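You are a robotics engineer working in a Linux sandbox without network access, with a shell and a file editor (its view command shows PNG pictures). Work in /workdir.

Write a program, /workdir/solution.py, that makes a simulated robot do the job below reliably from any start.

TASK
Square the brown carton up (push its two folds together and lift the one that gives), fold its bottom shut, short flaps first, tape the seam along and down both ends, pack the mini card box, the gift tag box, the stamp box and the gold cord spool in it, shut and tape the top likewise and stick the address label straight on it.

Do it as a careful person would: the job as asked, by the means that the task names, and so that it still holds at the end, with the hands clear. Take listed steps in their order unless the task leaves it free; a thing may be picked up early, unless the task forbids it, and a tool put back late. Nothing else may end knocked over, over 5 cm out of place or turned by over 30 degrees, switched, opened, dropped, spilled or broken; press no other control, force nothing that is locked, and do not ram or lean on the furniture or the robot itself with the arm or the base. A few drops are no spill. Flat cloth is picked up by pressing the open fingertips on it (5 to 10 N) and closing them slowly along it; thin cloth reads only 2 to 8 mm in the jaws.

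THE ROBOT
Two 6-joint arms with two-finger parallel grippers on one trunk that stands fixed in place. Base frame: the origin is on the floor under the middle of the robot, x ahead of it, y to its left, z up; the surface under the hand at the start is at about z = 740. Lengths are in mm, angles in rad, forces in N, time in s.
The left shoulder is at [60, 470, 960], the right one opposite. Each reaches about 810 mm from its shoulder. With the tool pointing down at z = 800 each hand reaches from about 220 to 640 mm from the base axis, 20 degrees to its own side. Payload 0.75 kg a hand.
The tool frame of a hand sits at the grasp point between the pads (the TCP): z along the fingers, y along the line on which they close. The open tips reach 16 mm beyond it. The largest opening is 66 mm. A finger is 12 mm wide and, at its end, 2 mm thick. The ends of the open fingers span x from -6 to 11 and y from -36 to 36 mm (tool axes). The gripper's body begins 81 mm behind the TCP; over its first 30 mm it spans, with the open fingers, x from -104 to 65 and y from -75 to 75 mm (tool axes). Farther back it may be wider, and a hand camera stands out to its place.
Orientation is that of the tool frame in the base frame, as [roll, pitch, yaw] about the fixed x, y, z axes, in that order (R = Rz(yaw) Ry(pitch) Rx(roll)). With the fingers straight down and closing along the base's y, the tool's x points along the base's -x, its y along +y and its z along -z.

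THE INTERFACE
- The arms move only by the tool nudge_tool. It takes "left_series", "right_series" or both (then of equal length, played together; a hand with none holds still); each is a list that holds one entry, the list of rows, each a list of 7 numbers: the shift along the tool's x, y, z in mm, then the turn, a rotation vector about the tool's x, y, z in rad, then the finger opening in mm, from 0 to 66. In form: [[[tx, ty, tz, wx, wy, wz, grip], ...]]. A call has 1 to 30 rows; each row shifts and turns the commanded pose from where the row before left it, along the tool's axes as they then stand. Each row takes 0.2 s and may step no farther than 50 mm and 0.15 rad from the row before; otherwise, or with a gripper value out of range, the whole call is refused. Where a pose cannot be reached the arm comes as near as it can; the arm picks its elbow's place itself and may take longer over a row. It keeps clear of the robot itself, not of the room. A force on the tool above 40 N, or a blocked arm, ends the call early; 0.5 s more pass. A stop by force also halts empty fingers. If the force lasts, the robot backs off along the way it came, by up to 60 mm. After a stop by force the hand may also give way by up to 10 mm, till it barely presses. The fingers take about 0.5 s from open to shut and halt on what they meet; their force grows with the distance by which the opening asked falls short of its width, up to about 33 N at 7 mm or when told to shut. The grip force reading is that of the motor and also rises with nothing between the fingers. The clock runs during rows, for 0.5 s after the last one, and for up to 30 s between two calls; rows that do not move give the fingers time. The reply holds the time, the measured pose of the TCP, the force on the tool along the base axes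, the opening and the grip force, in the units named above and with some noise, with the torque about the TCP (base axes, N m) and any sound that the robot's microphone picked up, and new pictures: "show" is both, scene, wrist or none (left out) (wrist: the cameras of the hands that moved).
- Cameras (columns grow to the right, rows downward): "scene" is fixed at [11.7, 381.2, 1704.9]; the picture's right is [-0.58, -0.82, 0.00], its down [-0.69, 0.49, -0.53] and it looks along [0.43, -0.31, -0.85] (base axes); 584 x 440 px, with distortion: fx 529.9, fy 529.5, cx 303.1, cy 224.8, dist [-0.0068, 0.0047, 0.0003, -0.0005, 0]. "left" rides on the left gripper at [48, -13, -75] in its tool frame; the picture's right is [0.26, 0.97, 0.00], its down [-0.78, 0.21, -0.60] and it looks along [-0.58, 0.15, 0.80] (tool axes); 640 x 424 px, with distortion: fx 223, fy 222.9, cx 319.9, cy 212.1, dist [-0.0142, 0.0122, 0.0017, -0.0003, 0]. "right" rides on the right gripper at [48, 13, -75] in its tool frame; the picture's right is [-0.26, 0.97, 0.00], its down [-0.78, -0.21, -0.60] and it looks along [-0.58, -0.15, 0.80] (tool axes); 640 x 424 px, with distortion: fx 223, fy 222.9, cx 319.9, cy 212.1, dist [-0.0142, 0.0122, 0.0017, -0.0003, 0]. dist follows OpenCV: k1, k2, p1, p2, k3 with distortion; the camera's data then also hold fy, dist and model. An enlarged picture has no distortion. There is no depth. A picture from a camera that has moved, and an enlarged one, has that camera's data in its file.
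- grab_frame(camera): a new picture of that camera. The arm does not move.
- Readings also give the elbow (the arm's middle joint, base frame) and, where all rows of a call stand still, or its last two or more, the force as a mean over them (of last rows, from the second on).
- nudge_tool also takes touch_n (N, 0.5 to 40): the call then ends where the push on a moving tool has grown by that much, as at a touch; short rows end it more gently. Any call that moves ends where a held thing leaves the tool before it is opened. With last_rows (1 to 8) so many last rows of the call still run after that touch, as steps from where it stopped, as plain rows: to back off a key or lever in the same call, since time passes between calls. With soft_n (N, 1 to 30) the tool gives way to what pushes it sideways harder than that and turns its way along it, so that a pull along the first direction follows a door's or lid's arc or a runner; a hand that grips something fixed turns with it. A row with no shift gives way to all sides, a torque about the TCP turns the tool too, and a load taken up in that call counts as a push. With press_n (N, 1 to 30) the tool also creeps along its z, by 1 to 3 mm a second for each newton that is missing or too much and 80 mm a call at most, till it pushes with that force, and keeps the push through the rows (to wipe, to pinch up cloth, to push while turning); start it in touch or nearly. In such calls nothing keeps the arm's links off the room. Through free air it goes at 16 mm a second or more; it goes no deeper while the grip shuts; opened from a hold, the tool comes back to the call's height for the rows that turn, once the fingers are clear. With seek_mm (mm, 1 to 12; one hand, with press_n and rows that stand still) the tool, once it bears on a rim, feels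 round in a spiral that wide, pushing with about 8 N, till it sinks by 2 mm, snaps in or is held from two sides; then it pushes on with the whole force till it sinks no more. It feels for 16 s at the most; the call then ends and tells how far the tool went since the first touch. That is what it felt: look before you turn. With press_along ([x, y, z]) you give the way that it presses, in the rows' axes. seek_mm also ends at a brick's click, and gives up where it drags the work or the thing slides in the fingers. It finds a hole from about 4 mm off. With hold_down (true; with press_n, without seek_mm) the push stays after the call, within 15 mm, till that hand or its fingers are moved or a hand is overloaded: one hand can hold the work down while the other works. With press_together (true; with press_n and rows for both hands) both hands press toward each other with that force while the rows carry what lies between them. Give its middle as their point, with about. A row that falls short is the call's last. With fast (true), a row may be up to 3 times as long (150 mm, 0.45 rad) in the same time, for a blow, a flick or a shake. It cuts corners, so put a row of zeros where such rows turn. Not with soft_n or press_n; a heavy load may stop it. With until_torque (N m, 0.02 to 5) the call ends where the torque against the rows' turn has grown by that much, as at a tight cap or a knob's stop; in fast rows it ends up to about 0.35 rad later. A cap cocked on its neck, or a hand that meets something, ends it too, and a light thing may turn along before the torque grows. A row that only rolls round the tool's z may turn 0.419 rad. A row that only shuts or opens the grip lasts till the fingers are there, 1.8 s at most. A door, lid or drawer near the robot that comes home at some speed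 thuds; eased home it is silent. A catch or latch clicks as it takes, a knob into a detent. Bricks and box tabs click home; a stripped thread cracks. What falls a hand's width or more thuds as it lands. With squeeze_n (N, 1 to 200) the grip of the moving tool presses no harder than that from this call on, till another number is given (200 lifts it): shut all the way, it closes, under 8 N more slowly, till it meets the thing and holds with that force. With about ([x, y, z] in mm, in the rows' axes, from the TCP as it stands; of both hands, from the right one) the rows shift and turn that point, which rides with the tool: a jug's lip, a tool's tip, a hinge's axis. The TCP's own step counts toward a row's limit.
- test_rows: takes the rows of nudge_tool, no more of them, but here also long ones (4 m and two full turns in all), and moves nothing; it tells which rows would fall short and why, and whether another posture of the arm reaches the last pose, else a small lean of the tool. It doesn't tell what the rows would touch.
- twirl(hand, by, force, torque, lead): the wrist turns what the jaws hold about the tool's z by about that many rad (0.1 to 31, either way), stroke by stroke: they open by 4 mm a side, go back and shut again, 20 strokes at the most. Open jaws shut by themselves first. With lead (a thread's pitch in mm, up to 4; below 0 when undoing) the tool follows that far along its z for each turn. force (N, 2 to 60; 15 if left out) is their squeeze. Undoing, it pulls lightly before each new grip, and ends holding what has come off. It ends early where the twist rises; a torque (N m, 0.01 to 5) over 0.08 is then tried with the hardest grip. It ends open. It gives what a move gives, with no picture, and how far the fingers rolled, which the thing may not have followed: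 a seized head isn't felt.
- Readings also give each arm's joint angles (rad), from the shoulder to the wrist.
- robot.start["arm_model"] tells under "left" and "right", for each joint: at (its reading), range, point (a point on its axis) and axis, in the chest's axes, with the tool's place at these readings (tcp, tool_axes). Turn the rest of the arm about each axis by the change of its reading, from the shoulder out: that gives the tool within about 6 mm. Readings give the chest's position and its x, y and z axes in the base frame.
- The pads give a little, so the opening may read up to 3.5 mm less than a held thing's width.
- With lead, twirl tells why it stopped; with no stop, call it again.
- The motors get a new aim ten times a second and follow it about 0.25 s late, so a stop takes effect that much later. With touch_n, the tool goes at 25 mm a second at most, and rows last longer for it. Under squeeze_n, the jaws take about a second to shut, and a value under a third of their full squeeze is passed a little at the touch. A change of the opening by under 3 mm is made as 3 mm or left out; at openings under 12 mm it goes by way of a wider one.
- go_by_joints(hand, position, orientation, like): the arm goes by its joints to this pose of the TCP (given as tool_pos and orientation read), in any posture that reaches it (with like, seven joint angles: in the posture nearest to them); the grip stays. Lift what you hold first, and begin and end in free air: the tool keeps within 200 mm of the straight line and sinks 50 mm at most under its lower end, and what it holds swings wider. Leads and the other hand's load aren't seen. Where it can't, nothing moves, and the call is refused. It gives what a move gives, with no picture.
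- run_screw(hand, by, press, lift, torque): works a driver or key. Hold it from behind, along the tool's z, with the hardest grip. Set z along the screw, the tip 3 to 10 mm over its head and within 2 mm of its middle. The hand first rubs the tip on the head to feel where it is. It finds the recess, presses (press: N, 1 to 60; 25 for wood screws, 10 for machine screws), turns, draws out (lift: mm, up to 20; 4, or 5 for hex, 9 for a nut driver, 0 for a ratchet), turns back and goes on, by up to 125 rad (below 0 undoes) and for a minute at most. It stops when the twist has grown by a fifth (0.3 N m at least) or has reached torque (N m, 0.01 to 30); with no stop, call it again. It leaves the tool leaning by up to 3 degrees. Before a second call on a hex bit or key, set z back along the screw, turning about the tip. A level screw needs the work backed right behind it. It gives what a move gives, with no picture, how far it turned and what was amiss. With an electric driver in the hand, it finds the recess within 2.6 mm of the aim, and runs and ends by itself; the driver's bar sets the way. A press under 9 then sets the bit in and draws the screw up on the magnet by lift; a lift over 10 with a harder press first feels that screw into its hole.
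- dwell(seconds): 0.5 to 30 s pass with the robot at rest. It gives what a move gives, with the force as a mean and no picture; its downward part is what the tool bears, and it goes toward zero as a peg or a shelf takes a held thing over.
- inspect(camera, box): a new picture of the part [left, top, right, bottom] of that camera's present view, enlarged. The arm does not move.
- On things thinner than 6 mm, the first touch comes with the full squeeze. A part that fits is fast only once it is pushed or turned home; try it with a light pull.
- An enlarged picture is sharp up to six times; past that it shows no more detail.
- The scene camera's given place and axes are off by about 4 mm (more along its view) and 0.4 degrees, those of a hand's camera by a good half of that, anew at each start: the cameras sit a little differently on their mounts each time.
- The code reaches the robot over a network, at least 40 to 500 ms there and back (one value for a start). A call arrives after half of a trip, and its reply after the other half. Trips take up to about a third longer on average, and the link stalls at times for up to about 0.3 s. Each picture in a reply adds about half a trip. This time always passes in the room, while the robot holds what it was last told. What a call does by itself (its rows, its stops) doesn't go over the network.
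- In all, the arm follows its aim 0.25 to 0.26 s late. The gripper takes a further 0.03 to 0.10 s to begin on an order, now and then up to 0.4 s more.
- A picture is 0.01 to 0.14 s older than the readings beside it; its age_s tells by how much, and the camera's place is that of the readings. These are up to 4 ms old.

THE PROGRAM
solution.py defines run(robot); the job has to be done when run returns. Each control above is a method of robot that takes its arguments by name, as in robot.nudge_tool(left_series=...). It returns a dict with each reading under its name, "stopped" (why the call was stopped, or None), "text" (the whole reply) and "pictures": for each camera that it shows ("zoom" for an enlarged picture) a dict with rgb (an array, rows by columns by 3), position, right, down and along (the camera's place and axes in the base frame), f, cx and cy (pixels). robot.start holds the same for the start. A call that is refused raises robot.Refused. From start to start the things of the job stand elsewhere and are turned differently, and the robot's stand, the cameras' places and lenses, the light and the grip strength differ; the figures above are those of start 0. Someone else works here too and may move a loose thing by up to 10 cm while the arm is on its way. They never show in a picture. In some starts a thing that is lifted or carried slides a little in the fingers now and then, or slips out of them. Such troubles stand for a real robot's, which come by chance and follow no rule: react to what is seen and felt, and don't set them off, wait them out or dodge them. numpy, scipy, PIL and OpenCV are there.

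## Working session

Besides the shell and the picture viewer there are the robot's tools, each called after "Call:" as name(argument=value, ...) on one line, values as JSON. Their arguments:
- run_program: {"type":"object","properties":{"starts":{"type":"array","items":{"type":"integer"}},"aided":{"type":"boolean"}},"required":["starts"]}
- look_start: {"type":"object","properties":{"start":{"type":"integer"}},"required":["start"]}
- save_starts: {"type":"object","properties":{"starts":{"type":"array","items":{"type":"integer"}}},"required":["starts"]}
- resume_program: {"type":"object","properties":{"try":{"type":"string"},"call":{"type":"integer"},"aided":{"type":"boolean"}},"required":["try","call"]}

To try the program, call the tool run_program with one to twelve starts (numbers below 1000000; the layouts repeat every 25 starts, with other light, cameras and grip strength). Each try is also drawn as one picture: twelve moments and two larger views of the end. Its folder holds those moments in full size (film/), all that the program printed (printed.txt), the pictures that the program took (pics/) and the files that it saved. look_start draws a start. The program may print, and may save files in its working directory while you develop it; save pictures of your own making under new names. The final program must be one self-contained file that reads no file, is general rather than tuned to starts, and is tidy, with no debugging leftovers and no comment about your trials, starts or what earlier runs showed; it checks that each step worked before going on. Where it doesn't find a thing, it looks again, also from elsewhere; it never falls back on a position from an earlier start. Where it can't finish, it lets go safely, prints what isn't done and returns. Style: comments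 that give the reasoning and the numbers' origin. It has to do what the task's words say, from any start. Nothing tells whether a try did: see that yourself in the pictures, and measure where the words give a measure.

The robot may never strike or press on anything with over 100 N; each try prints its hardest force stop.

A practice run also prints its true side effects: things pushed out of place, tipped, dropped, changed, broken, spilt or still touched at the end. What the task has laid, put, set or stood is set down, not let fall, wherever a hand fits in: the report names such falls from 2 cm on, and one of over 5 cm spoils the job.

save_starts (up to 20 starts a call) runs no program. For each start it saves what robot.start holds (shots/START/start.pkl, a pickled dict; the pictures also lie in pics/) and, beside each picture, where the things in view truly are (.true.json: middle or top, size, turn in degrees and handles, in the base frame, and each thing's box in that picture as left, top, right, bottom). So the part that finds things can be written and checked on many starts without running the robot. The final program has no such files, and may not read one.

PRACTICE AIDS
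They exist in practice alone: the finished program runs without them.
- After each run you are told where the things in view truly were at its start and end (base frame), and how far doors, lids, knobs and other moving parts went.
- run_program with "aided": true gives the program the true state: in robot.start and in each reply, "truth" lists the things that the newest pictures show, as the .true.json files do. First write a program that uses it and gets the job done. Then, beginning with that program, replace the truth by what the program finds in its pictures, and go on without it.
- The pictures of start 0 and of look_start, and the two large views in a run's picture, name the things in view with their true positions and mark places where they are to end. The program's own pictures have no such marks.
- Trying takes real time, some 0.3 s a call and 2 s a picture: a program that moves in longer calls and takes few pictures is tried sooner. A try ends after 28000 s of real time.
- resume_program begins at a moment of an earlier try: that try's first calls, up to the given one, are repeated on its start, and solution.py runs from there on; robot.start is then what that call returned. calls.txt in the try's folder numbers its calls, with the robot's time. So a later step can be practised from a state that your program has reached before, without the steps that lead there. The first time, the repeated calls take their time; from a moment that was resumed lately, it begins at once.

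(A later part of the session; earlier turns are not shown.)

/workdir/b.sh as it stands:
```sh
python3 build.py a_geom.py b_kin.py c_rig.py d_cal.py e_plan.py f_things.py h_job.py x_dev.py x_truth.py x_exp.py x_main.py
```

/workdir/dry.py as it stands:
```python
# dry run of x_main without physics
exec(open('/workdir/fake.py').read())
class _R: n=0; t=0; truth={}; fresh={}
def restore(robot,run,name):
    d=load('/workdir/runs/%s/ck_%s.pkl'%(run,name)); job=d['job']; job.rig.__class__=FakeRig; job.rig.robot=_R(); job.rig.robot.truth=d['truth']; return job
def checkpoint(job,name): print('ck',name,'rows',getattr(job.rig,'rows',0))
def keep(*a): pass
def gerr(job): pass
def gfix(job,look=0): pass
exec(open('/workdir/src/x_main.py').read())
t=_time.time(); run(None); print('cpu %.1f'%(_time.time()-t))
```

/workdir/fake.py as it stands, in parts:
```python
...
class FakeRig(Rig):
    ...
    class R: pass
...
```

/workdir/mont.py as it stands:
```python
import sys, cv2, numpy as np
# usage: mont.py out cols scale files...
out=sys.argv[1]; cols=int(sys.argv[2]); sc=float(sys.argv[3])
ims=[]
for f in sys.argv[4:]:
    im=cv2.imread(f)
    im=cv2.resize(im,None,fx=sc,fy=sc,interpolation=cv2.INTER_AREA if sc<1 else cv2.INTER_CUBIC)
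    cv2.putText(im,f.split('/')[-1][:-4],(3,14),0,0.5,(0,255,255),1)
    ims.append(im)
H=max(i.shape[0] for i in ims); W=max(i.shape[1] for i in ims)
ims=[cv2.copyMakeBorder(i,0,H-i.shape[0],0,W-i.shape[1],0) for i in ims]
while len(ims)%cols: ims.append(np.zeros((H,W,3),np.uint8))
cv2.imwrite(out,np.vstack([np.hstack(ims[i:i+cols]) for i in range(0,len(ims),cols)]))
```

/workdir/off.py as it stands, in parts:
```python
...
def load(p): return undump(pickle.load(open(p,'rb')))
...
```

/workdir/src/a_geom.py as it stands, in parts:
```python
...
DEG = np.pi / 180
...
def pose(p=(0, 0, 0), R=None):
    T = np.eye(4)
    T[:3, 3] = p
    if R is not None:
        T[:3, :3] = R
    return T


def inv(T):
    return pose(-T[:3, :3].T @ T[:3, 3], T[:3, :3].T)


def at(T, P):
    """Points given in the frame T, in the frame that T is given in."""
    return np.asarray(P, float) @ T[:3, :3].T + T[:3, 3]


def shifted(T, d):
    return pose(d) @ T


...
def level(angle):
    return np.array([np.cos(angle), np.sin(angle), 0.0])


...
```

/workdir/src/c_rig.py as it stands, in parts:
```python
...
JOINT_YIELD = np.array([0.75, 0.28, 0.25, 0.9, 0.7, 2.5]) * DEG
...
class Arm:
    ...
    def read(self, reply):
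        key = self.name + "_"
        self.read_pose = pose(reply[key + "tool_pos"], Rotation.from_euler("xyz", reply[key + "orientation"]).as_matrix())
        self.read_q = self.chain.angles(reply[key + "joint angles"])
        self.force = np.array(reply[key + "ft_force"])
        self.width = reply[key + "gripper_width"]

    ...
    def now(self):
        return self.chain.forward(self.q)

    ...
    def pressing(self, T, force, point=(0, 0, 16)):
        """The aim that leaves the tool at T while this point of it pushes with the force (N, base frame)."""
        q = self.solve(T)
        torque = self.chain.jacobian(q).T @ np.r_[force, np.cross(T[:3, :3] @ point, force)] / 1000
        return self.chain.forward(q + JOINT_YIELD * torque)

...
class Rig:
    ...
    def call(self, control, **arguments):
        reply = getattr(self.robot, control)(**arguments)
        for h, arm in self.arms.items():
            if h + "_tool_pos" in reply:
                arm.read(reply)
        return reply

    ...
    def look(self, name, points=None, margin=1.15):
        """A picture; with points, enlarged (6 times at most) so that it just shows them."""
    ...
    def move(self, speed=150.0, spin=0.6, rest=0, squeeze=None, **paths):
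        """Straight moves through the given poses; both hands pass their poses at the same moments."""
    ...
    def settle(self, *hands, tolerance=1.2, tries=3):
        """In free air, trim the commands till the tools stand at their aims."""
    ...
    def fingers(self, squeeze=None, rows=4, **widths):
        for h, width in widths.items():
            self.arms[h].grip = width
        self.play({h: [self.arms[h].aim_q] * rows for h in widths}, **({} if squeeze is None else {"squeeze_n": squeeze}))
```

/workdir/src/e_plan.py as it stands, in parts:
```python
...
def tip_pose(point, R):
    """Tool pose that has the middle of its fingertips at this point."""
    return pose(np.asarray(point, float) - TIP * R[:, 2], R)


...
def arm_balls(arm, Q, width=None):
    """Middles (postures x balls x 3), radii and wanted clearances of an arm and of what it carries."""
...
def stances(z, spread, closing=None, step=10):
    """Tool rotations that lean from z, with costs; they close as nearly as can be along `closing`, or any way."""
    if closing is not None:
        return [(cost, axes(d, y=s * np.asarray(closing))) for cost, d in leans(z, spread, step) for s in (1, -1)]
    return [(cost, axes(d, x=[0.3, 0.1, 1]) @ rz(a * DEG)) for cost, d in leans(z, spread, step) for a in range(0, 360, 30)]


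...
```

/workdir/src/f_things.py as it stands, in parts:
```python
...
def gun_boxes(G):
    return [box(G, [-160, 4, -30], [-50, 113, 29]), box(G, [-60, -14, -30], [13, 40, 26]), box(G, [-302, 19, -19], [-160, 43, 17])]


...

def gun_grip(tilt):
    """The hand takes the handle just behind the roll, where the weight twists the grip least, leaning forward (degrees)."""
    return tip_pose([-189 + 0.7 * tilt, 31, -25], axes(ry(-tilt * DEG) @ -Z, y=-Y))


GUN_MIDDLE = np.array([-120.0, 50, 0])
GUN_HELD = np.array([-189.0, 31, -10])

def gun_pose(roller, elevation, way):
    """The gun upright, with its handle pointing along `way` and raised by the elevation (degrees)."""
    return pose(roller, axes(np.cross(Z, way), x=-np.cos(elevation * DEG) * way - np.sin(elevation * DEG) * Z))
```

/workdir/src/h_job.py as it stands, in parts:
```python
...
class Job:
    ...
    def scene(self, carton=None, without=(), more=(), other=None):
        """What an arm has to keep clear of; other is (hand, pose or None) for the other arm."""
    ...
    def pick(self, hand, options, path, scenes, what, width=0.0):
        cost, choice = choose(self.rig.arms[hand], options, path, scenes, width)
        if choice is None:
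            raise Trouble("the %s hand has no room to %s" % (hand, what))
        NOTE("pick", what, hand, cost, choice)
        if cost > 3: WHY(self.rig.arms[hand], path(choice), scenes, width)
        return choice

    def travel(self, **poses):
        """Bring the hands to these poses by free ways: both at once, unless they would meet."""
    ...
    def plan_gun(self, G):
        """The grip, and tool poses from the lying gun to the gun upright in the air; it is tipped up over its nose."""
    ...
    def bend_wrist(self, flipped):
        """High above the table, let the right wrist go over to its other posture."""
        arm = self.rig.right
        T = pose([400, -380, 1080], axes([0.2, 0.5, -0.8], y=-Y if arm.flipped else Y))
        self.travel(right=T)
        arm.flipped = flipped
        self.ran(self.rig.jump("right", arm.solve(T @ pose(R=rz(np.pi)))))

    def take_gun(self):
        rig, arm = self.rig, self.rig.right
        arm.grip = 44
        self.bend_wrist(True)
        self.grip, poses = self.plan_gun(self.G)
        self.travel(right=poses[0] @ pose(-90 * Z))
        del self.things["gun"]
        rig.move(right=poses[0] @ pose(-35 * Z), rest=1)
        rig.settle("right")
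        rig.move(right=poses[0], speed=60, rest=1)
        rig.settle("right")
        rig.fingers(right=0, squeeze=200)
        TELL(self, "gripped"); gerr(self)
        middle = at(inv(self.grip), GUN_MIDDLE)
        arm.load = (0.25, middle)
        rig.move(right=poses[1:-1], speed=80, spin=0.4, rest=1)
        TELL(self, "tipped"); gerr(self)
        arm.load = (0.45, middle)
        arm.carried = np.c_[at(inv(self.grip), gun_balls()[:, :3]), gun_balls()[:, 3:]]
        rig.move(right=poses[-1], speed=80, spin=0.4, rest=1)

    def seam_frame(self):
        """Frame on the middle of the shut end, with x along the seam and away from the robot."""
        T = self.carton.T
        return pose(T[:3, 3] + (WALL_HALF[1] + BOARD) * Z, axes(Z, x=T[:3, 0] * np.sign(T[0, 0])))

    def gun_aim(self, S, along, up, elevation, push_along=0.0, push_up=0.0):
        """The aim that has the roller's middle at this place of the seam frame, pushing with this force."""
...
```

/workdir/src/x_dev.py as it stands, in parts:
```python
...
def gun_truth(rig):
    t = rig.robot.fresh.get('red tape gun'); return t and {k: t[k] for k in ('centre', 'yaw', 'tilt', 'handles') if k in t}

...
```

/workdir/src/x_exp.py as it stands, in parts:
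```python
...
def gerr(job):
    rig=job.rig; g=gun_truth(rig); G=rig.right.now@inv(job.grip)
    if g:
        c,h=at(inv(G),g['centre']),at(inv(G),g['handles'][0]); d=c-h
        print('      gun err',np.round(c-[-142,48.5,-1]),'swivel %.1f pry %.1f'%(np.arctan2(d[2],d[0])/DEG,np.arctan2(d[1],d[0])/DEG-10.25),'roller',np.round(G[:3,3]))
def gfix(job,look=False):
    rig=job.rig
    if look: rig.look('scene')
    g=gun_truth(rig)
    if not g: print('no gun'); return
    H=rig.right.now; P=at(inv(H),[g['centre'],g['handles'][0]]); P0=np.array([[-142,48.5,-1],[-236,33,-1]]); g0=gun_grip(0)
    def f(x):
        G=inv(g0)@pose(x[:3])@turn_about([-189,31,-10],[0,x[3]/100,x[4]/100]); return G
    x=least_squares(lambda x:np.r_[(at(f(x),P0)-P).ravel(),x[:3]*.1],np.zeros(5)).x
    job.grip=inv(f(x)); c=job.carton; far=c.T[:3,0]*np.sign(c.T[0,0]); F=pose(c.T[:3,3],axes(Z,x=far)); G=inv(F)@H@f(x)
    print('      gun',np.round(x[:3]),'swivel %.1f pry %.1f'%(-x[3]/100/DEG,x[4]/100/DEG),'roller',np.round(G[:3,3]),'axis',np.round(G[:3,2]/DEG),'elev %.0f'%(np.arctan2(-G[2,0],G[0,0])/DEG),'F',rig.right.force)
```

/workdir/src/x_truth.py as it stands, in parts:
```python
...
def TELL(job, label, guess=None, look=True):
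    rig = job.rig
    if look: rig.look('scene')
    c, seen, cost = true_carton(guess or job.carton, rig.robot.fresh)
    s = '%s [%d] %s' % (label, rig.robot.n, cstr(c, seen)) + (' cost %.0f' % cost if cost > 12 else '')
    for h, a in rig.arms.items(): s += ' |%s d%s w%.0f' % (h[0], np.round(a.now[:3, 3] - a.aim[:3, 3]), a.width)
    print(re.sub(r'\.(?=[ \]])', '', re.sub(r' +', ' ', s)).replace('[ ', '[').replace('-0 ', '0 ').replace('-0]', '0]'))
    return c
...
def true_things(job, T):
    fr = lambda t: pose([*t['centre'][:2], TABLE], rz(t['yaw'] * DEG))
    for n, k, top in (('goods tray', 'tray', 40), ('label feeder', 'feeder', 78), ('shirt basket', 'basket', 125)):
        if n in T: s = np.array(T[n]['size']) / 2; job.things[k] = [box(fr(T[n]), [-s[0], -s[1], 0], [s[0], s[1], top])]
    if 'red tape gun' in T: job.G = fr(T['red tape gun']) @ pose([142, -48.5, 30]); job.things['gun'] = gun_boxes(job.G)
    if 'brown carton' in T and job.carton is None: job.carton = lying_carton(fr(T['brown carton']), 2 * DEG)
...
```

View /workdir/v/m.png

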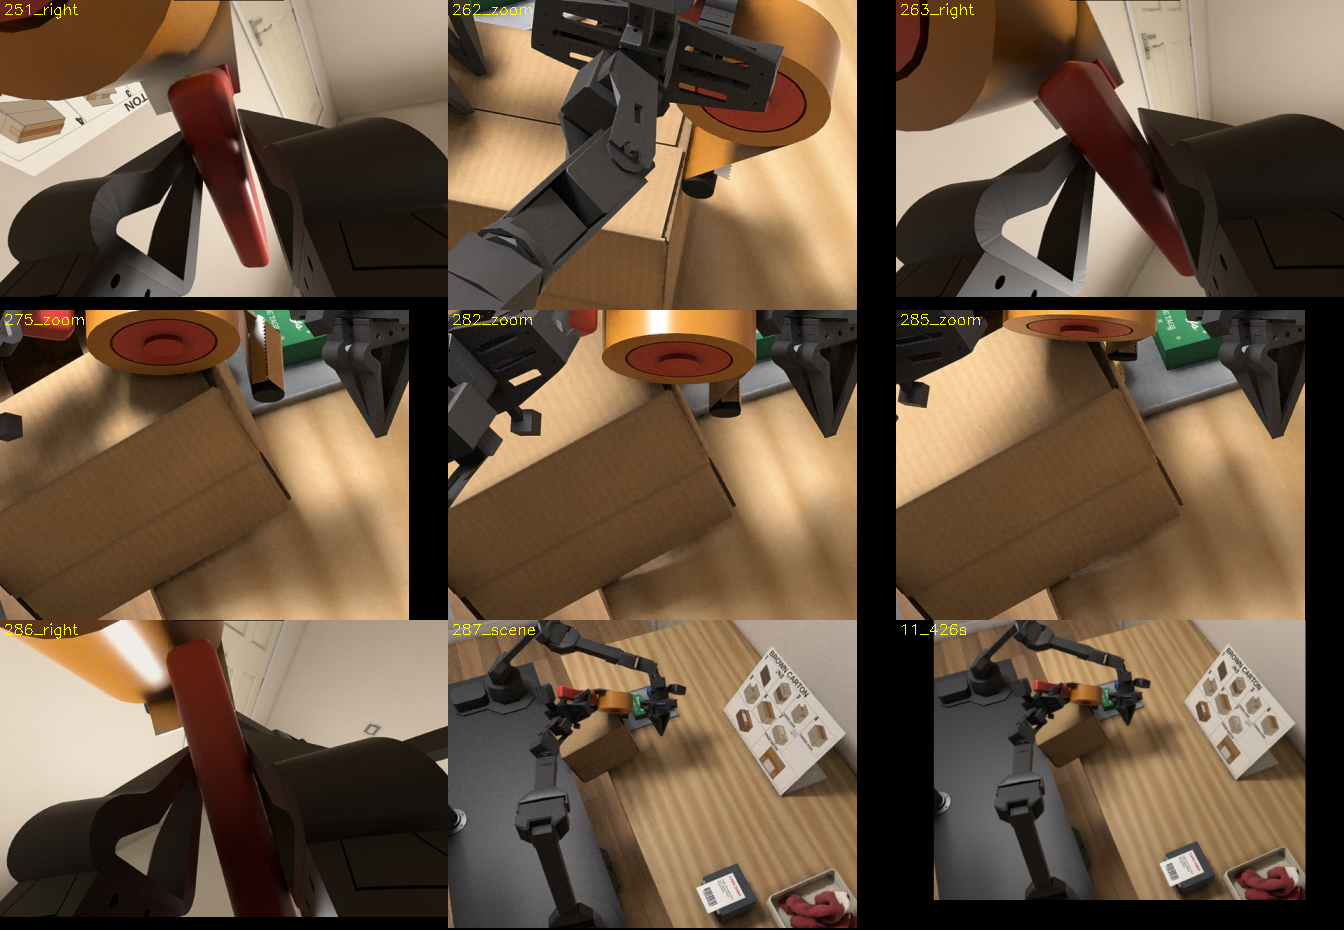

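```bash
cd /workdir
python3 - <<'E'
def sub(p,a,b,n=1):
    s=open(p).read(); assert s.count(a)>=1,(p,a); open(p,'w').write(s.replace(a,b))
sub('src/f_things.py',"[-189 + 0.7 * tilt, 31, -25]","GUN_TIP + [0.7 * tilt, 0, 0]")
sub('src/f_things.py',"def gun_grip(tilt):","GUN_TIP = np.array([-189.0, 31, -25])\n\n\ndef gun_grip(tilt):")
sub('src/h_job.py',"        self.bend_wrist(True)\n","        if not arm.flipped:\n            self.bend_wrist(True)\n")
sub('src/h_job.py','        TELL(self, "gripped"); gerr(self)\n',"        gfix(self, True, False); rig.look('right')\n")
sub('src/h_job.py','        TELL(self, "tipped"); gerr(self)\n',"        gfix(self, True, False); rig.look('right')\n")
sub('src/x_exp.py',"def gfix(job,look=False):","def gfix(job,look=False,take=True):")
sub('src/x_exp.py',"job.grip=inv(f(x)); c=","job.grip=inv(f(x)) if take else job.grip; c=")
sub('src/x_exp.py',"print('      gun',","print('      gun t%.0f'%rig.robot.t,")
sub('dry.py',"def gfix(job,look=0)","def gfix(job,look=0,take=0)")
E
cat >> src/h_job.py <<'E'

    def put_gun(self):
        rig, arm = self.rig, self.rig.right
        grip, poses = self.plan_gun(self.G)
        poses = [T @ inv(grip) @ self.grip for T in poses]
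        self.travel(right=poses[-1])
        rig.move(right=poses[-2], speed=80, spin=0.4)
        arm.load, arm.carried = (0.25, arm.load[1]), None
        rig.move(right=poses[-3::-1], speed=80, spin=0.4, rest=1)
        arm.load = None
        rig.fingers(right=44)
        rig.move(right=poses[0] @ pose(-90 * Z), speed=100)
        self.things["gun"] = gun_boxes(self.G)
E
cat > src/x_main.py <<'E'
def run(robot):
    job=restore(robot,'037_start10','held'); rig=job.rig; L,R=rig.left,rig.right
    def see(take=False): gfix(job,True,take); rig.look('right')
    for tipx,tipz in ((-181,-10),(-184,-17),(-190,-28)):
        GUN_TIP[:]=tipx,31,tipz; print('== tip',GUN_TIP)
        job.take_gun(); see()
        for e in (100,35):
            rig.move(right=gun_pose([600,-250,880],e,-level(-35*DEG))@job.grip,rest=2); see(); rig.call('dwell',seconds=8); see(e==35)
        job.put_gun(); rig.move(right=shifted(R.aim,[-100,-50,100])); rig.look('scene'); print(gun_truth(rig))
        if gun_truth(rig): true_things(job,{'red tape gun':rig.robot.fresh['red tape gun']})
E
sh b.sh; sed -i 's/^class _R: n=0; t=0; truth={}; fresh={}/class _R: n=0; t=0; truth={}; fresh={}/' dry.py; python3 dry.py
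```

```text
== tip [-181.   31.  -10.]
  jump [ -3. -11. 105.  33.  76. -12.] [  -3.  -11.  105. -147.  -76.  -12.]
   pick take up the tape gun right 2.96 (0,9,45,-15)
   pick take up the tape gun right 5.57 (0,7,45,-15)
       #0 short 7 ball[76 12 21] at[ 560 -374 754] strain 1.2[ 11 33 100 -170 -46 4]
None
== tip [-184.   31.  -17.]
   pick take up the tape gun right 2.90 (0,9,45,-15)
   pick take up the tape gun right 5.53 (0,7,45,-15)
       #0 short 7 ball[80 13 14] at[ 560 -374 754] strain 1.2[ 11 33 101 -170 -45 4]
None
== tip [-190.   31.  -28.]
   pick take up the tape gun right 4.95 (0,7,45,-15)
       #0 short 6 ball[ -8 62 -86] at[ 467 -434 836] strain 1.1[ 11 34 103 -170 -42 4]
   pick take up the tape gun right 5.46 (0,7,45,-15)
       #0 short 7 ball[85 12 3] at[ 560 -374 754] strain 1.1[ 11 34 103 -170 -42 4]
None
cpu 0.6
```

Call:
resume_program(try="037_start10", call=184, aided=true)

```text
start 10: the program ran to its end; ended at 522 s after 105 calls; force stops 0; side effects: swap back bottom is still touched; swap front bottom is still touched; picture: runs/041_start10/film.png
truly, at the start (base frame, mm): brown carton middle [498.0, 40.0, 742.0], turned -90.0 degrees; mini card box middle [588.0, 295.0, 761.0], turned -88.0 degrees; brown carton inside top [453.0, 40.0, 823.0], turned -90.0 degrees; gift tag box middle [498.0, 290.0, 758.0], turned -93.0 degrees; stamp box middle [410.0, 338.0, 759.0], turned -86.0 degrees; gold cord spool middle [410.0, 243.0, 761.0], turned 90.0 degrees; address label middle [447.0, -495.0, 815.0], turned -90.0 degrees; goods tray middle [498.0, 295.0, 745.0], turned -90.0 degrees; brown carton back bottom flap middle [407.0, -120.0, 751.0], turned to 0.0 degrees (shut 90.0, open 0.0); brown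 carton right bottom flap middle [411.0, -150.0, 745.0], turned to -0.0 degrees (shut 90.0, open 0.0); brown carton front bottom flap middle [407.0, 40.0, 742.0], turned to 0.0 degrees (shut 90.0, open 0.0); brown carton left bottom flap middle [411.0, 70.0, 748.0], turned to 0.0 degrees (shut 90.0, open 0.0); brown carton back wall middle [498.0, -120.0, 751.0], turned to 178.0 degrees (shut 90.0, open 0.0); brown carton right wall middle [498.0, -150.0, 745.0], turned to 2.0 degrees (shut 90.0, open 0.0); brown carton left wall middle [498.0, 70.0, 748.0], turned to 2.0 degrees (shut 90.0, open 0.0); brown carton back top flap middle [589.0, -120.0, 751.0], turned to 0.0 degrees (shut 90.0, open 0.0)
truly, at the end (base frame, mm): brown carton middle [385.0, -92.0, 871.0], turned -35.0 degrees; mini card box middle [588.0, 295.0, 761.0], turned -88.0 degrees; brown carton inside top [433.0, -25.0, 916.0], turned -35.0 degrees; gift tag box middle [498.0, 290.0, 758.0], turned -93.0 degrees; stamp box middle [410.0, 338.0, 759.0], turned -86.0 degrees; address label middle [447.0, -495.0, 815.0], turned -90.0 degrees; brown carton left bottom flap middle [373.0, 19.0, 918.0], turned to 90.1 degrees (shut 90.0, open 0.0); brown carton back bottom flap middle [452.0, 12.0, 922.0], turned to 90.3 degrees (shut 90.0, open 0.0); brown carton front bottom flap middle [409.0, -59.0, 922.0], turned to 90.3 degrees (shut 90.0, open 0.0); brown carton back wall middle [475.0, 45.0, 871.0], turned to 87.8 degrees (shut 90.0, open 0.0); brown carton right bottom flap middle [487.0, -66.0, 918.0], turned to 90.0 degrees (shut 90.0, open 0.0); brown carton left top flap middle [339.0, 42.0, 784.0], turned to -0.0 degrees (shut 90.0, open 0.0); brown carton right wall middle [522.0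, -88.0, 871.0], turned to 92.2 degrees (shut 90.0, open 0.0); brown carton front top flap middle [388.0, -89.0, 780.0], turned to 5.1 degrees (shut 90.0, open 0.0); label feeder middle [473.0, -495.0, 777.0], turned -90.0 degrees; brown carton right top flap middle [521.0, -88.0, 784.0], turned to 0.0 degrees (shut 90.0, open 0.0)
truly, parts that move: brown carton back bottom flap turns from 90 (shut) to 0 (open) degrees: 0 at the start, 0 to 90.3 on the way, 90.3 at the end; brown carton right bottom flap turns from 90 (shut) to 0 (open) degrees: -0 at the start, -0 to 90 on the way, 90 at the end; brown carton front bottom flap turns from 90 (shut) to 0 (open) degrees: 0 at the start, 0 to 90.3 on the way, 90.3 at the end; brown carton left bottom flap turns from 90 (shut) to 0 (open) degrees: 0 at the start, 0 to 90.1 on the way, 90.1 at the end; brown carton back wall turns from 90 (shut) to 0 (open) degrees: 178 at the start, 87.7 to 178 on the way, 87.8 at the end; brown carton right wall turns from 90 (shut) to 0 (open) degrees: 2 at the start, 2 to 92.3 on the way, 92.2 at the end; brown carton left wall turns from 90 (shut) to 0 (open) degrees: 2 at the start, 2 to 2 on the way, 2 at the end; brown carton back top flap turns from 90 (shut) to 0 (open) degrees: 0 at the start, 0 to 0 on the way, 0 at the end
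2.] swivel -2.7 pry 0.4 roller [271. -79.   8.] axis [  3. -57.  -2.] elev 34 F [ 9.3  2.3 -8.3]
   pick take up the tape gun right 5.57 (0,7,45,-15)
       #0 short 7 ball[76 12 21] at[ 560 -374 754] strain 1.2[ 11 33 100 -170 -46 4]
None
== tip [-184.   31.  -17.]
   pick take up the tape gun right 2.90 (0,9,45,-15)
      gun t418 [ 1. -2. -1.] swivel -0.7 pry 0.1 roller [ 408. -168. -110.] axis [ 6. -7. 57.] elev 1 F [ 9.   1.8 -0.3]
      gun t423 [ 1. -3.  0.] swivel -2.4 pry 1.2 roller [ 424. -181. -111.] axis [ 30. -40.  28.] elev 29 F [-9.1  2.5 -1. ]
      gun t426 [-1. -4. -0.] swivel -2.7 pry 1.9 roller [ 408. -200.   -9.] axis [ 22. -53.  -2.] elev 46 F [11.2 -1.8 -7.6]
      gun t429 [ 5. -7.  4.] swivel -3.7 pry 1.7 roller [266. -77.   8.] axis [  0. -57.  -4.] elev 98 F [-12.2  -1.1  -3.2]
      gun t438 [ 6. -7.  4.] swivel -3.6 pry 1.7 roller [266. -77.   8.] axis [  0. -57.  -4.] elev 98 F [-12.5  -1.   -3.2]
      gun t441 [ 4. -1.  1.] swivel -2.7 pry 1.9 roller [276. -78.  12.] axis [  3. -57.  -2.] elev 33 F [10.4  3.5 -9. ]
      gun t450 [ 4. -1.  1.] swivel -2.7 pry 1.8 roller [276. -78.  12.] axis [  3. -57.  -2.] elev 33 F [ 9.7  3.7 -8.9]
   pick take up the tape gun right 5.53 (0,7,45,-15)
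       #0 short 7 ball[80 13 14] at[ 560 -374 754] strain 1.2[ 11 33 101 -170 -45 4]
None
== tip [-190.   31.  -28.]
   pick take up the tape gun right 4.95 (0,7,45,-15)
       #0 short 6 ball[ -8 62 -86] at[ 467 -434 836] strain 1.1[ 11 34 103 -170 -42 4]
      gun t475 [-0. -1. -1.] swivel -0.9 pry -1.1 roller [ 409. -171. -110.] axis [ 5. -5. 57.] elev 1 F [-8.4 -1.9  1.9]
      gun t480 [-1. -2. -1.] swivel -3.5 pry 0.6 roller [ 421. -177. -113.] axis [ 31. -40.  27.] elev 30 F [-9.1  1.8 -0.2]
      gun t483 [-2. -3. -0.] swivel -3.6 pry 0.9 roller [ 406. -196.   -9.] axis [ 23. -53.  -3.] elev 47 F [10.5 -2.4 -9.2]
      gun t486 [ 5. -6.  3.] swivel -3.8 pry 1.1 roller [265. -74.  12.] axis [  0. -57.  -4.] elev 99 F [-11.9  -0.4  -2.7]
      gun t495 [ 5. -6.  3.] swivel -4.2 pry 0.8 roller [264. -73.  13.] axis [  0. -57.  -5.] elev 99 F [-9.9 -0.8 -0.7]
      gun t498 [ 3. -0.  1.] swivel -3.5 pry 1.1 roller [275. -73.  10.] axis [  4. -57.  -2.] elev 34 F [ 9.5  3.7 -8.6]
      gun t507 [ 3. -0.  1.] swivel -3.5 pry 1.1 roller [275. -73.  10.] axis [  4. -57.  -2.] elev 34 F [10.   3.7 -8.8]
   pick take up the tape gun right 5.46 (0,7,45,-15)
       #0 short 7 ball[85 12 3] at[ 560 -374 754] strain 1.1[ 11 34 103 -170 -42 4]
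None
```

```bash
cd /workdir && sed 's/roller.*elev/elev/; s/ F \[.*//' runs/041_start10/printed.txt | grep -v "short\|pick"
```

```text
== tip [-181.   31.  -10.]
      gun t359 [ 1. -3. -1.] swivel -1.6 pry 1.7 elev 2
      gun t364 [ 0. -4.  1.] swivel -2.6 pry 1.4 elev 29
      gun t367 [-2. -5.  1.] swivel -2.1 pry 1.0 elev 46
      gun t370 [ 5. -7.  5.] swivel -3.0 pry 1.0 elev 99
      gun t379 [ 5. -7.  5.] swivel -3.0 pry 1.0 elev 99
      gun t382 [ 2. -1.  1.] swivel -2.2 pry 1.1 elev 34
      gun t391 [ 2. -1.  2.] swivel -2.7 pry 0.4 elev 34
None
== tip [-184.   31.  -17.]
      gun t418 [ 1. -2. -1.] swivel -0.7 pry 0.1 elev 1
      gun t423 [ 1. -3.  0.] swivel -2.4 pry 1.2 elev 29
      gun t426 [-1. -4. -0.] swivel -2.7 pry 1.9 elev 46
      gun t429 [ 5. -7.  4.] swivel -3.7 pry 1.7 elev 98
      gun t438 [ 6. -7.  4.] swivel -3.6 pry 1.7 elev 98
      gun t441 [ 4. -1.  1.] swivel -2.7 pry 1.9 elev 33
      gun t450 [ 4. -1.  1.] swivel -2.7 pry 1.8 elev 33
None
== tip [-190.   31.  -28.]
      gun t475 [-0. -1. -1.] swivel -0.9 pry -1.1 elev 1
      gun t480 [-1. -2. -1.] swivel -3.5 pry 0.6 elev 30
      gun t483 [-2. -3. -0.] swivel -3.6 pry 0.9 elev 47
      gun t486 [ 5. -6.  3.] swivel -3.8 pry 1.1 elev 99
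      gun t495 [ 5. -6.  3.] swivel -4.2 pry 0.8 elev 99
      gun t498 [ 3. -0.  1.] swivel -3.5 pry 1.1 elev 34
      gun t507 [ 3. -0.  1.] swivel -3.5 pry 1.1 elev 34
None
```

```bash
cd /workdir
python3 - <<'E'
def sub(p,a,b,n=1):
    s=open(p).read(); assert s.count(a)>=1,(p,a); open(p,'w').write(s.replace(a,b))
sub('src/f_things.py',"[-189.0, 31, -25]","[-184.0, 31, -16]")
sub('src/f_things.py',"[-189.0, 31, -10]","[-184.0, 31, -5]")
sub('src/h_job.py',"        gfix(self, True, False); rig.look('right')\n","")
sub('src/x_exp.py',"[-189,31,-10]","GUN_HELD")
E
cat > src/x_main.py <<'E'
def run(robot):
    job=restore(robot,'037_start10','held'); rig=job.rig; L,R=rig.left,rig.right
    job.take_gun()
    job.carton=TELL(job,'start'); S=job.seam_frame()
    def go(*w,speed=40,look=True):
        rig.move(right=[job.gun_aim(S,*p) for p in w],speed=speed,rest=1)
        a,b=arm_balls(L,L.q),arm_balls(R,R.q,22); d=(cdist(a[0][0],b[0][0])-a[1][:,None]-b[1]).min()
        TELL(job,'%s gap %.0f'%(w[-1],d)); gfix(job,False,False)
    zoom=lambda s: rig.look('scene',[at(S,[s,0,-20])+d for d in (-60,60)])
    lz=lambda: rig.look('left',[at(S,[113,0,25])+d for d in (-45,45)])
    job.travel(right=job.gun_aim(S,150,35,102))
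    for k in range(2):
        rig.move(right=job.gun_aim(S,145,25,102),rest=1); rig.settle('right'); gfix(job,True); lz()
    checkpoint(job,'hover')
    rig.move(right=job.gun_aim(S,145,-48,102),rest=1); rig.settle('right')
    go((125,-48,102,-3))
    go((125,-20,102,-3),(125,-3,102,-3))
    go((124,8,102,-2),(118,18,102,-1),(100,18,100)); lz()
    go((95,12,100,0,-5))
    go((20,12,95,0,-6)); zoom(90); lz()
    checkpoint(job,'half')
    rig.move(left=[L.now@pose(-15*Z),shifted(L.now@pose(-30*Z),at(S,[-10,70,30])-S[:3,3])],speed=80,rest=1); TELL(job,'left off')
    L.grip=0
    side=job.pick('left',stances(S[:3,:3]@[0,-1,-1],20),lambda Rm:[tip_pose(at(S,[30,55,2]),Rm)],job.scene(without=['carton'],other=('right',None)),'hold')
    hold=tip_pose(at(S,[30,55,2]),side)
    rig.move(left=[hold@pose(-50*Z),shifted(hold,10*Z),L.pressing(hold,-10*Z)],speed=100,rest=1); TELL(job,'side')
    checkpoint(job,'side')
    go((-40,12,80,0,-6),(-100,12,50,0,-5))
    go((-113,12,40,0,-3),(-124,9,35,0,-1),(-128,-3,35,1))
    go((-125,-20,35,3),(-125,-50,35,3)); zoom(-100)
    checkpoint(job,'down')
    go((-125,-50,50,3)); go((-128,-50,60,4)); go((-131,-50,68,5)); zoom(-100)
    go((-160,-40,60)); zoom(-100); rig.look('right'); rig.look('scene')
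E
sh b.sh; python3 dry.py
```

```text
  jump [ -3. -11. 105.  33.  76. -12.] [  -3.  -11.  105. -147.  -76.  -12.]
   pick take up the tape gun right 2.92 (0,9,45,-15)
ck hover rows 128
ck half rows 195
   pick hold left 0.55 z[-0.08 -0.66 -0.75] y[-0.37  0.71 -0.6 ]
ck side rows 231
ck down rows 302
cpu 0.1
```

Call:
resume_program(try="037_start10", call=184, aided=true)

```text
start 10: the program ran to its end; ended at 425 s after 60 calls; force stops 0; side effects: swap gun is still touched; swap back bottom is still touched; picture: runs/042_start10/film.png
truly, at the start (base frame, mm): brown carton middle [498.0, 40.0, 742.0], turned -90.0 degrees; mini card box middle [588.0, 295.0, 761.0], turned -88.0 degrees; brown carton inside top [453.0, 40.0, 823.0], turned -90.0 degrees; gift tag box middle [498.0, 290.0, 758.0], turned -93.0 degrees; stamp box middle [410.0, 338.0, 759.0], turned -86.0 degrees; gold cord spool middle [410.0, 243.0, 761.0], turned 90.0 degrees; address label middle [447.0, -495.0, 815.0], turned -90.0 degrees; goods tray middle [498.0, 295.0, 745.0], turned -90.0 degrees; brown carton back bottom flap middle [407.0, -120.0, 751.0], turned to 0.0 degrees (shut 90.0, open 0.0); brown carton right bottom flap middle [411.0, -150.0, 745.0], turned to -0.0 degrees (shut 90.0, open 0.0); brown carton front bottom flap middle [407.0, 40.0, 742.0], turned to 0.0 degrees (shut 90.0, open 0.0); brown carton left bottom flap middle [411.0, 70.0, 748.0], turned to 0.0 degrees (shut 90.0, open 0.0); brown carton back wall middle [498.0, -120.0, 751.0], turned to 178.0 degrees (shut 90.0, open 0.0); brown carton right wall middle [498.0, -150.0, 745.0], turned to 2.0 degrees (shut 90.0, open 0.0); brown carton left wall middle [498.0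, 70.0, 748.0], turned to 2.0 degrees (shut 90.0, open 0.0); brown carton back top flap middle [589.0, -120.0, 751.0], turned to 0.0 degrees (shut 90.0, open 0.0)
truly, at the end (base frame, mm): brown carton middle [386.0, -90.0, 871.0], turned -36.0 degrees; mini card box middle [588.0, 295.0, 761.0], turned -88.0 degrees; brown carton inside top [434.0, -23.0, 916.0], turned -36.0 degrees; gift tag box middle [498.0, 290.0, 758.0], turned -93.0 degrees; stamp box middle [410.0, 338.0, 759.0], turned -86.0 degrees; gold cord spool middle [410.0, 243.0, 761.0], turned 90.0 degrees; address label middle [447.0, -495.0, 815.0], turned -90.0 degrees; brown carton back bottom flap middle [453.0, 14.0, 922.0], turned to 90.3 degrees (shut 90.0, open 0.0); brown carton back wall middle [476.0, 47.0, 871.0], turned to 87.8 degrees (shut 90.0, open 0.0); red tape gun middle [281.0, 93.0, 1039.0], turned -35.0 degrees; brown carton right bottom flap middle [489.0, -64.0, 918.0], turned to 90.0 degrees (shut 90.0, open 0.0); brown carton front bottom flap middle [410.0, -57.0, 922.0], turned to 90.3 degrees (shut 90.0, open 0.0); brown carton left bottom flap middle [374.0, 21.0, 918.0], turned to 90.0 degrees (shut 90.0, open 0.0); brown carton right wall middle [523.0, -86.0, 871.0], turned to 92.2 degrees (shut 90.0, open 0.0); brown carton left wall middle [340.0, 43.0, 871.0], turned to 92.2 degrees (shut 90.0, open 0.0); brown carton right top flap middle [522.0, -87.0, 784.0], turned to 0.0 degrees (shut 90.0, open 0.0)
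truly, parts that move: brown carton back bottom flap turns from 90 (shut) to 0 (open) degrees: 0 at the start, 0 to 90.3 on the way, 90.3 at the end; brown carton right bottom flap turns from 90 (shut) to 0 (open) degrees: -0 at the start, -0 to 90 on the way, 90 at the end; brown carton front bottom flap turns from 90 (shut) to 0 (open) degrees: 0 at the start, 0 to 90.3 on the way, 90.3 at the end; brown carton left bottom flap turns from 90 (shut) to 0 (open) degrees: 0 at the start, 0 to 90.2 on the way, 90 at the end; brown carton back wall turns from 90 (shut) to 0 (open) degrees: 178 at the start, 87.7 to 178 on the way, 87.8 at the end; brown carton right wall turns from 90 (shut) to 0 (open) degrees: 2 at the start, 2 to 92.3 on the way, 92.2 at the end; brown carton left wall turns from 90 (shut) to 0 (open) degrees: 2 at the start, 2 to 92.3 on the way, 92.2 at the end; brown carton back top flap turns from 90 (shut) to 0 (open) degrees: 0 at the start, 0 to 0 on the way, 0 at the end
 62.] axis [ -0. -57.  -0.] elev 94 F [8.5 4.5 1.4]
== checkpoint half at call 220, t=391.7
   [call 221] heard: rip
left off [222] K[432 -21 871] hd -36 up[0 0 57] skew 92 F0[90,90,90,90] F1[?,?,?,3] |l d[-2 0 2] w36 |r d[-1 -2 16] w22
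   pick hold left 0.55 z[-0.08 -0.66 -0.74] y[-0.37  0.71 -0.6 ]
side [224] K[431 -21 871] hd -36 up[0 0 57] skew 92 F0[90,90,90,90] F1[0,?,?,?] |l d[2 -5 20] w0 |r d[-2 -1 16] w22
== checkpoint side at call 224, t=399.2
   [call 225] heard: rip, rip, rip, rip
   [call 226] heard: rip
(-100, 12, 50, 0, -5) gap 56 [227] K[431 -21 871] hd -36 up[0 0 57] skew 92 F0[90,90,90,90] F1[0,?,0,4] |l d[2 -6 20] w0 |r d[3 -1 13] w22
      gun t408 [ 7. -4. -4.] swivel -2.8 pry 2.1 roller [-93.   4.  66.] axis [ -1. -57.   1.] elev 49 F [ -0.9 -10.4  -0.6]
(-128, -3, 35, 1) gap 99 [229] K[431 -21 871] hd -36 up[0 0 57] skew 92 F0[90,90,90,90] F1[0,?,?,?] |l d[2 -6 20] w0 |r d[-2 -1 6] w22
      gun t411 [ 7. -3. -5.] swivel -2.4 pry 1.3 roller [-120.    3.   61.] axis [ -1. -57.  -0.] elev 34 F [ 0.5 -0.1 -0.4]
   [call 230] heard: rip
(-125, -50, 35, 3) gap 84 [231] K[431 -21 871] hd -36 up[0 0 57] skew 92 F0[90,90,90,90] F1[0,?,?,?] |l d[2 -6 20] w0 |r d[0 1 21] w22
      gun t414 [ 5. -2. -4.] swivel -2.4 pry 6.2 roller [-80.   8.  68.] axis [ -2. -57.  -2.] elev 20 F [0.6 2.7 6.2]
== checkpoint down at call 232, t=413.6
   [call 233] heard: rip
(-125, -50, 50, 3) gap 56 [234] K[431 -21 871] hd -36 up[0 0 57] skew 92 F0[90,90,90,90] F1[0,?,?,?] |l d[3 -6 20] w0 |r d[-4 1 21] w23
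      gun t416 [ 6. -2. -4.] swivel -2.5 pry 8.3 roller [-65.  10.  68.] axis [ -1. -57.  -2.] elev 31 F [0.3 8.9 0.6]
   [call 235] heard: rip
(-128, -50, 60, 4) gap 37 [236] K[431 -21 871] hd -36 up[0 0 57] skew 92 F0[90,90,90,90] F1[0,?,?,?] |l d[3 -6 20] w0 |r d[-2 0 18] w23
      gun t418 [ 5. -2. -3.] swivel -2.3 pry 7.9 roller [-44.   7.  66.] axis [ -2. -57.  -1.] elev 36 F [ 1.1 10.  -0.1]
   [call 237] heard: rip
(-131, -50, 68, 5) gap 28 [238] K[431 -22 871] hd -36 up[0 0 57] skew 92 F0[90,90,90,90] F1[0,?,?,?] |l d[3 -6 20] w0 |r d[-3 0 18] w23
      gun t420 [ 5. -1. -3.] swivel -2.4 pry 8.7 roller [-24.   6.  68.] axis [ -2. -57.  -1.] elev 39 F [ 1.4  6.3 -0.1]
   [call 240] heard: rip, rip
(-160, -40, 60) gap 81 [241] K[431 -22 871] hd -35 up[0 0 57] skew 92 F0[90,90,90,90] F1[0,?,?,?] |l d[3 -6 20] w0 |r d[0 0 12] w23
      gun t424 [ 9. -5. -4.] swivel -2.4 pry -3.9 roller [-174.    6.   18.] axis [ -1. -57.  -0.] elev 66 F [-0.2 -1.4  0.1]
```

```bash
cd /workdir && sed 's/hd.*F0/F0/; s/ F1[^|]*//; s/ F \[.*//' runs/042_start10/printed.txt | head -22; python3 mont.py v/m.png 3 0.7 $(ls runs/042_start10/pics/*zoom.png | sort | tail -8)  $(ls runs/042_start10/film/* | tail -1)
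```

```text
   pick take up the tape gun right 2.92 (0,9,45,-15)
start [194] K[431 -22 871] F0[90,90,90,90]|l d[8 -5 30] w36 |r d[1 2 0] w22
      gun t375 [ 6. -5.  2.] swivel -3.5 pry 0.7 roller [140.  10.  74.] axis [ -1. -57.  -4.] elev 101
      gun t377 [ 6. -6.  2.] swivel -3.6 pry 1.0 roller [144.   1.  79.] axis [  0. -57.  -0.] elev 102
== checkpoint hover at call 205, t=376.9
(125, -48, 102, -3) gap 173 [209] K[431 -23 871] F0[90,90,90,90]|l d[8 -5 30] w36 |r d[11 -16 -4] w22
      gun t382 [ 6. -5.  1.] swivel -3.8 pry 4.9 roller [132.  -0.   1.] axis [ -1. -57.   0.] elev 102
(125, -3, 102, -3) gap 172 [211] K[431 -23 871] F0[90,90,90,90]|l d[8 -5 30] w36 |r d[11 -14 -5] w22
      gun t384 [ 7. -6.  1.] swivel -4.3 pry 5.2 roller [130.   2.  44.] axis [ -0. -57.  -0.] elev 101
(100, 18, 100) gap 148 [213] K[431 -23 871] F0[90,90,90,90]|l d[8 -5 30] w36 |r d[0 1 -4] w22
      gun t386 [ 6. -5.  2.] swivel -4.4 pry 2.7 roller [104.   2.  67.] axis [  0. -57.  -0.] elev 99
   [call 215] heard: rip
(95, 12, 100, 0, -5) gap 146 [216] K[431 -23 871] F0[90,90,90,90]|l d[9 -5 30] w36 |r d[3 -3 12] w22
      gun t388 [ 6. -6.  1.] swivel -4.3 pry 1.1 roller [101.   2.  63.] axis [ -1. -57.  -0.] elev 100
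   [call 217] heard: rip, rip
(20, 12, 95, 0, -6) gap 74 [218] K[431 -23 871] F0[90,90,90,90]|l d[9 -5 30] w36 |r d[0 -3 17] w22
      gun t392 [ 8. -5.  0.] swivel -3.6 pry 1.6 roller [27.  1. 62.] axis [ -0. -57.  -0.] elev 94
== checkpoint half at call 220, t=391.7
   [call 221] heard: rip
left off [222] K[432 -21 871] F0[90,90,90,90]|l d[-2 0 2] w36 |r d[-1 -2 16] w22
   pick hold left 0.55 z[-0.08 -0.66 -0.74] y[-0.37  0.71 -0.6 ]
side [224] K[431 -21 871] F0[90,90,90,90]|l d[2 -5 20] w0 |r d[-2 -1 16] w22
```

View /workdir/v/m.png

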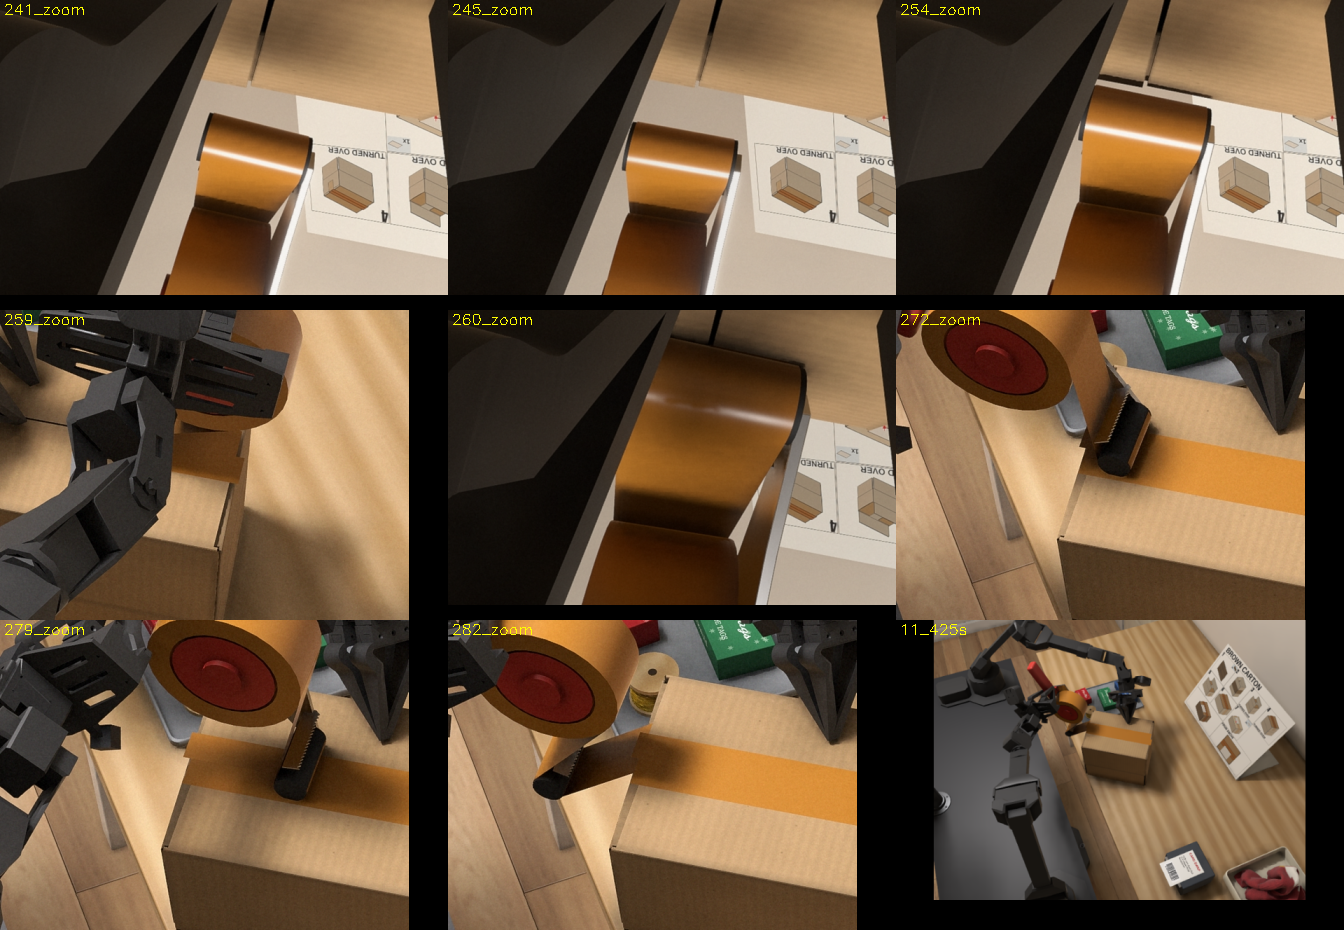

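```bash
cd /workdir
cat > src/x_main.py <<'E'
def run(robot):
    job=restore(robot,'042_start10','hover'); rig=job.rig; L,R=rig.left,rig.right
    S=job.seam_frame()
    def go(*w,speed=40,look=True):
        rig.move(right=[job.gun_aim(S,*p) for p in w],speed=speed,rest=1)
        if not look: return
        a,b=arm_balls(L,L.q),arm_balls(R,R.q,22); d=(cdist(a[0][0],b[0][0])-a[1][:,None]-b[1]).min()
        TELL(job,'%s gap %.0f'%(w[-1],d)); gfix(job,False,False)
    zoom=lambda s: rig.look('scene',[at(S,[s,0,-20])+d for d in (-60,60)])
    lz=lambda: rig.look('left',[at(S,[113,0,25])+d for d in (-45,45)])
    rig.move(right=job.gun_aim(S,145,-45,108),rest=1); rig.settle('right')
    go((125,-45,108,-4)); go((125,-45,108,-5.5))
    go((125,-8,108,-5.5))
    go((125,0,105,-2.5),(124,10,102,-1.5),(118,19,102,-0.5),(102,19,100)); lz()
    go((100,12,100,0,-7),(20,12,95,0,-7),look=False)
    rig.move(left=[L.now@pose(-15*Z),shifted(L.now@pose(-30*Z),at(S,[-10,70,30])-S[:3,3])],speed=80,rest=1)
    L.grip=0
    side=job.pick('left',stances(S[:3,:3]@[0,-1,-1],20),lambda Rm:[tip_pose(at(S,[30,55,2]),Rm)],job.scene(without=['carton'],other=('right',None)),'hold')
    hold=tip_pose(at(S,[30,55,2]),side)
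    rig.move(left=[hold@pose(-50*Z),shifted(hold,10*Z),L.pressing(hold,-14*Z)],speed=100,rest=1)
    go((-40,12,80,0,-7),(-108,12,50,0,-7),speed=60)
    checkpoint(job,'edge')
    go((-120,12,45,0,-3),(-140,10,35),(-140,-10,30))
    go((-125,-10,30,2.5),(-125,-10,30,5))
    go((-125,-50,30,5)); zoom(-100)
    checkpoint(job,'down')
    for e in (45,55,65,75): go((-125-max(0,e-51)*.4,-50,e,5))
    zoom(-100)
    go((-160,-40,60)); zoom(-100); rig.look('right'); rig.look('scene')
E
sh b.sh; python3 dry.py
```

```text
   pick hold left 0.55 z[-0.08 -0.66 -0.74] y[-0.37  0.71 -0.6 ]
ck edge rows 136
ck down rows 178
cpu 0.1
```

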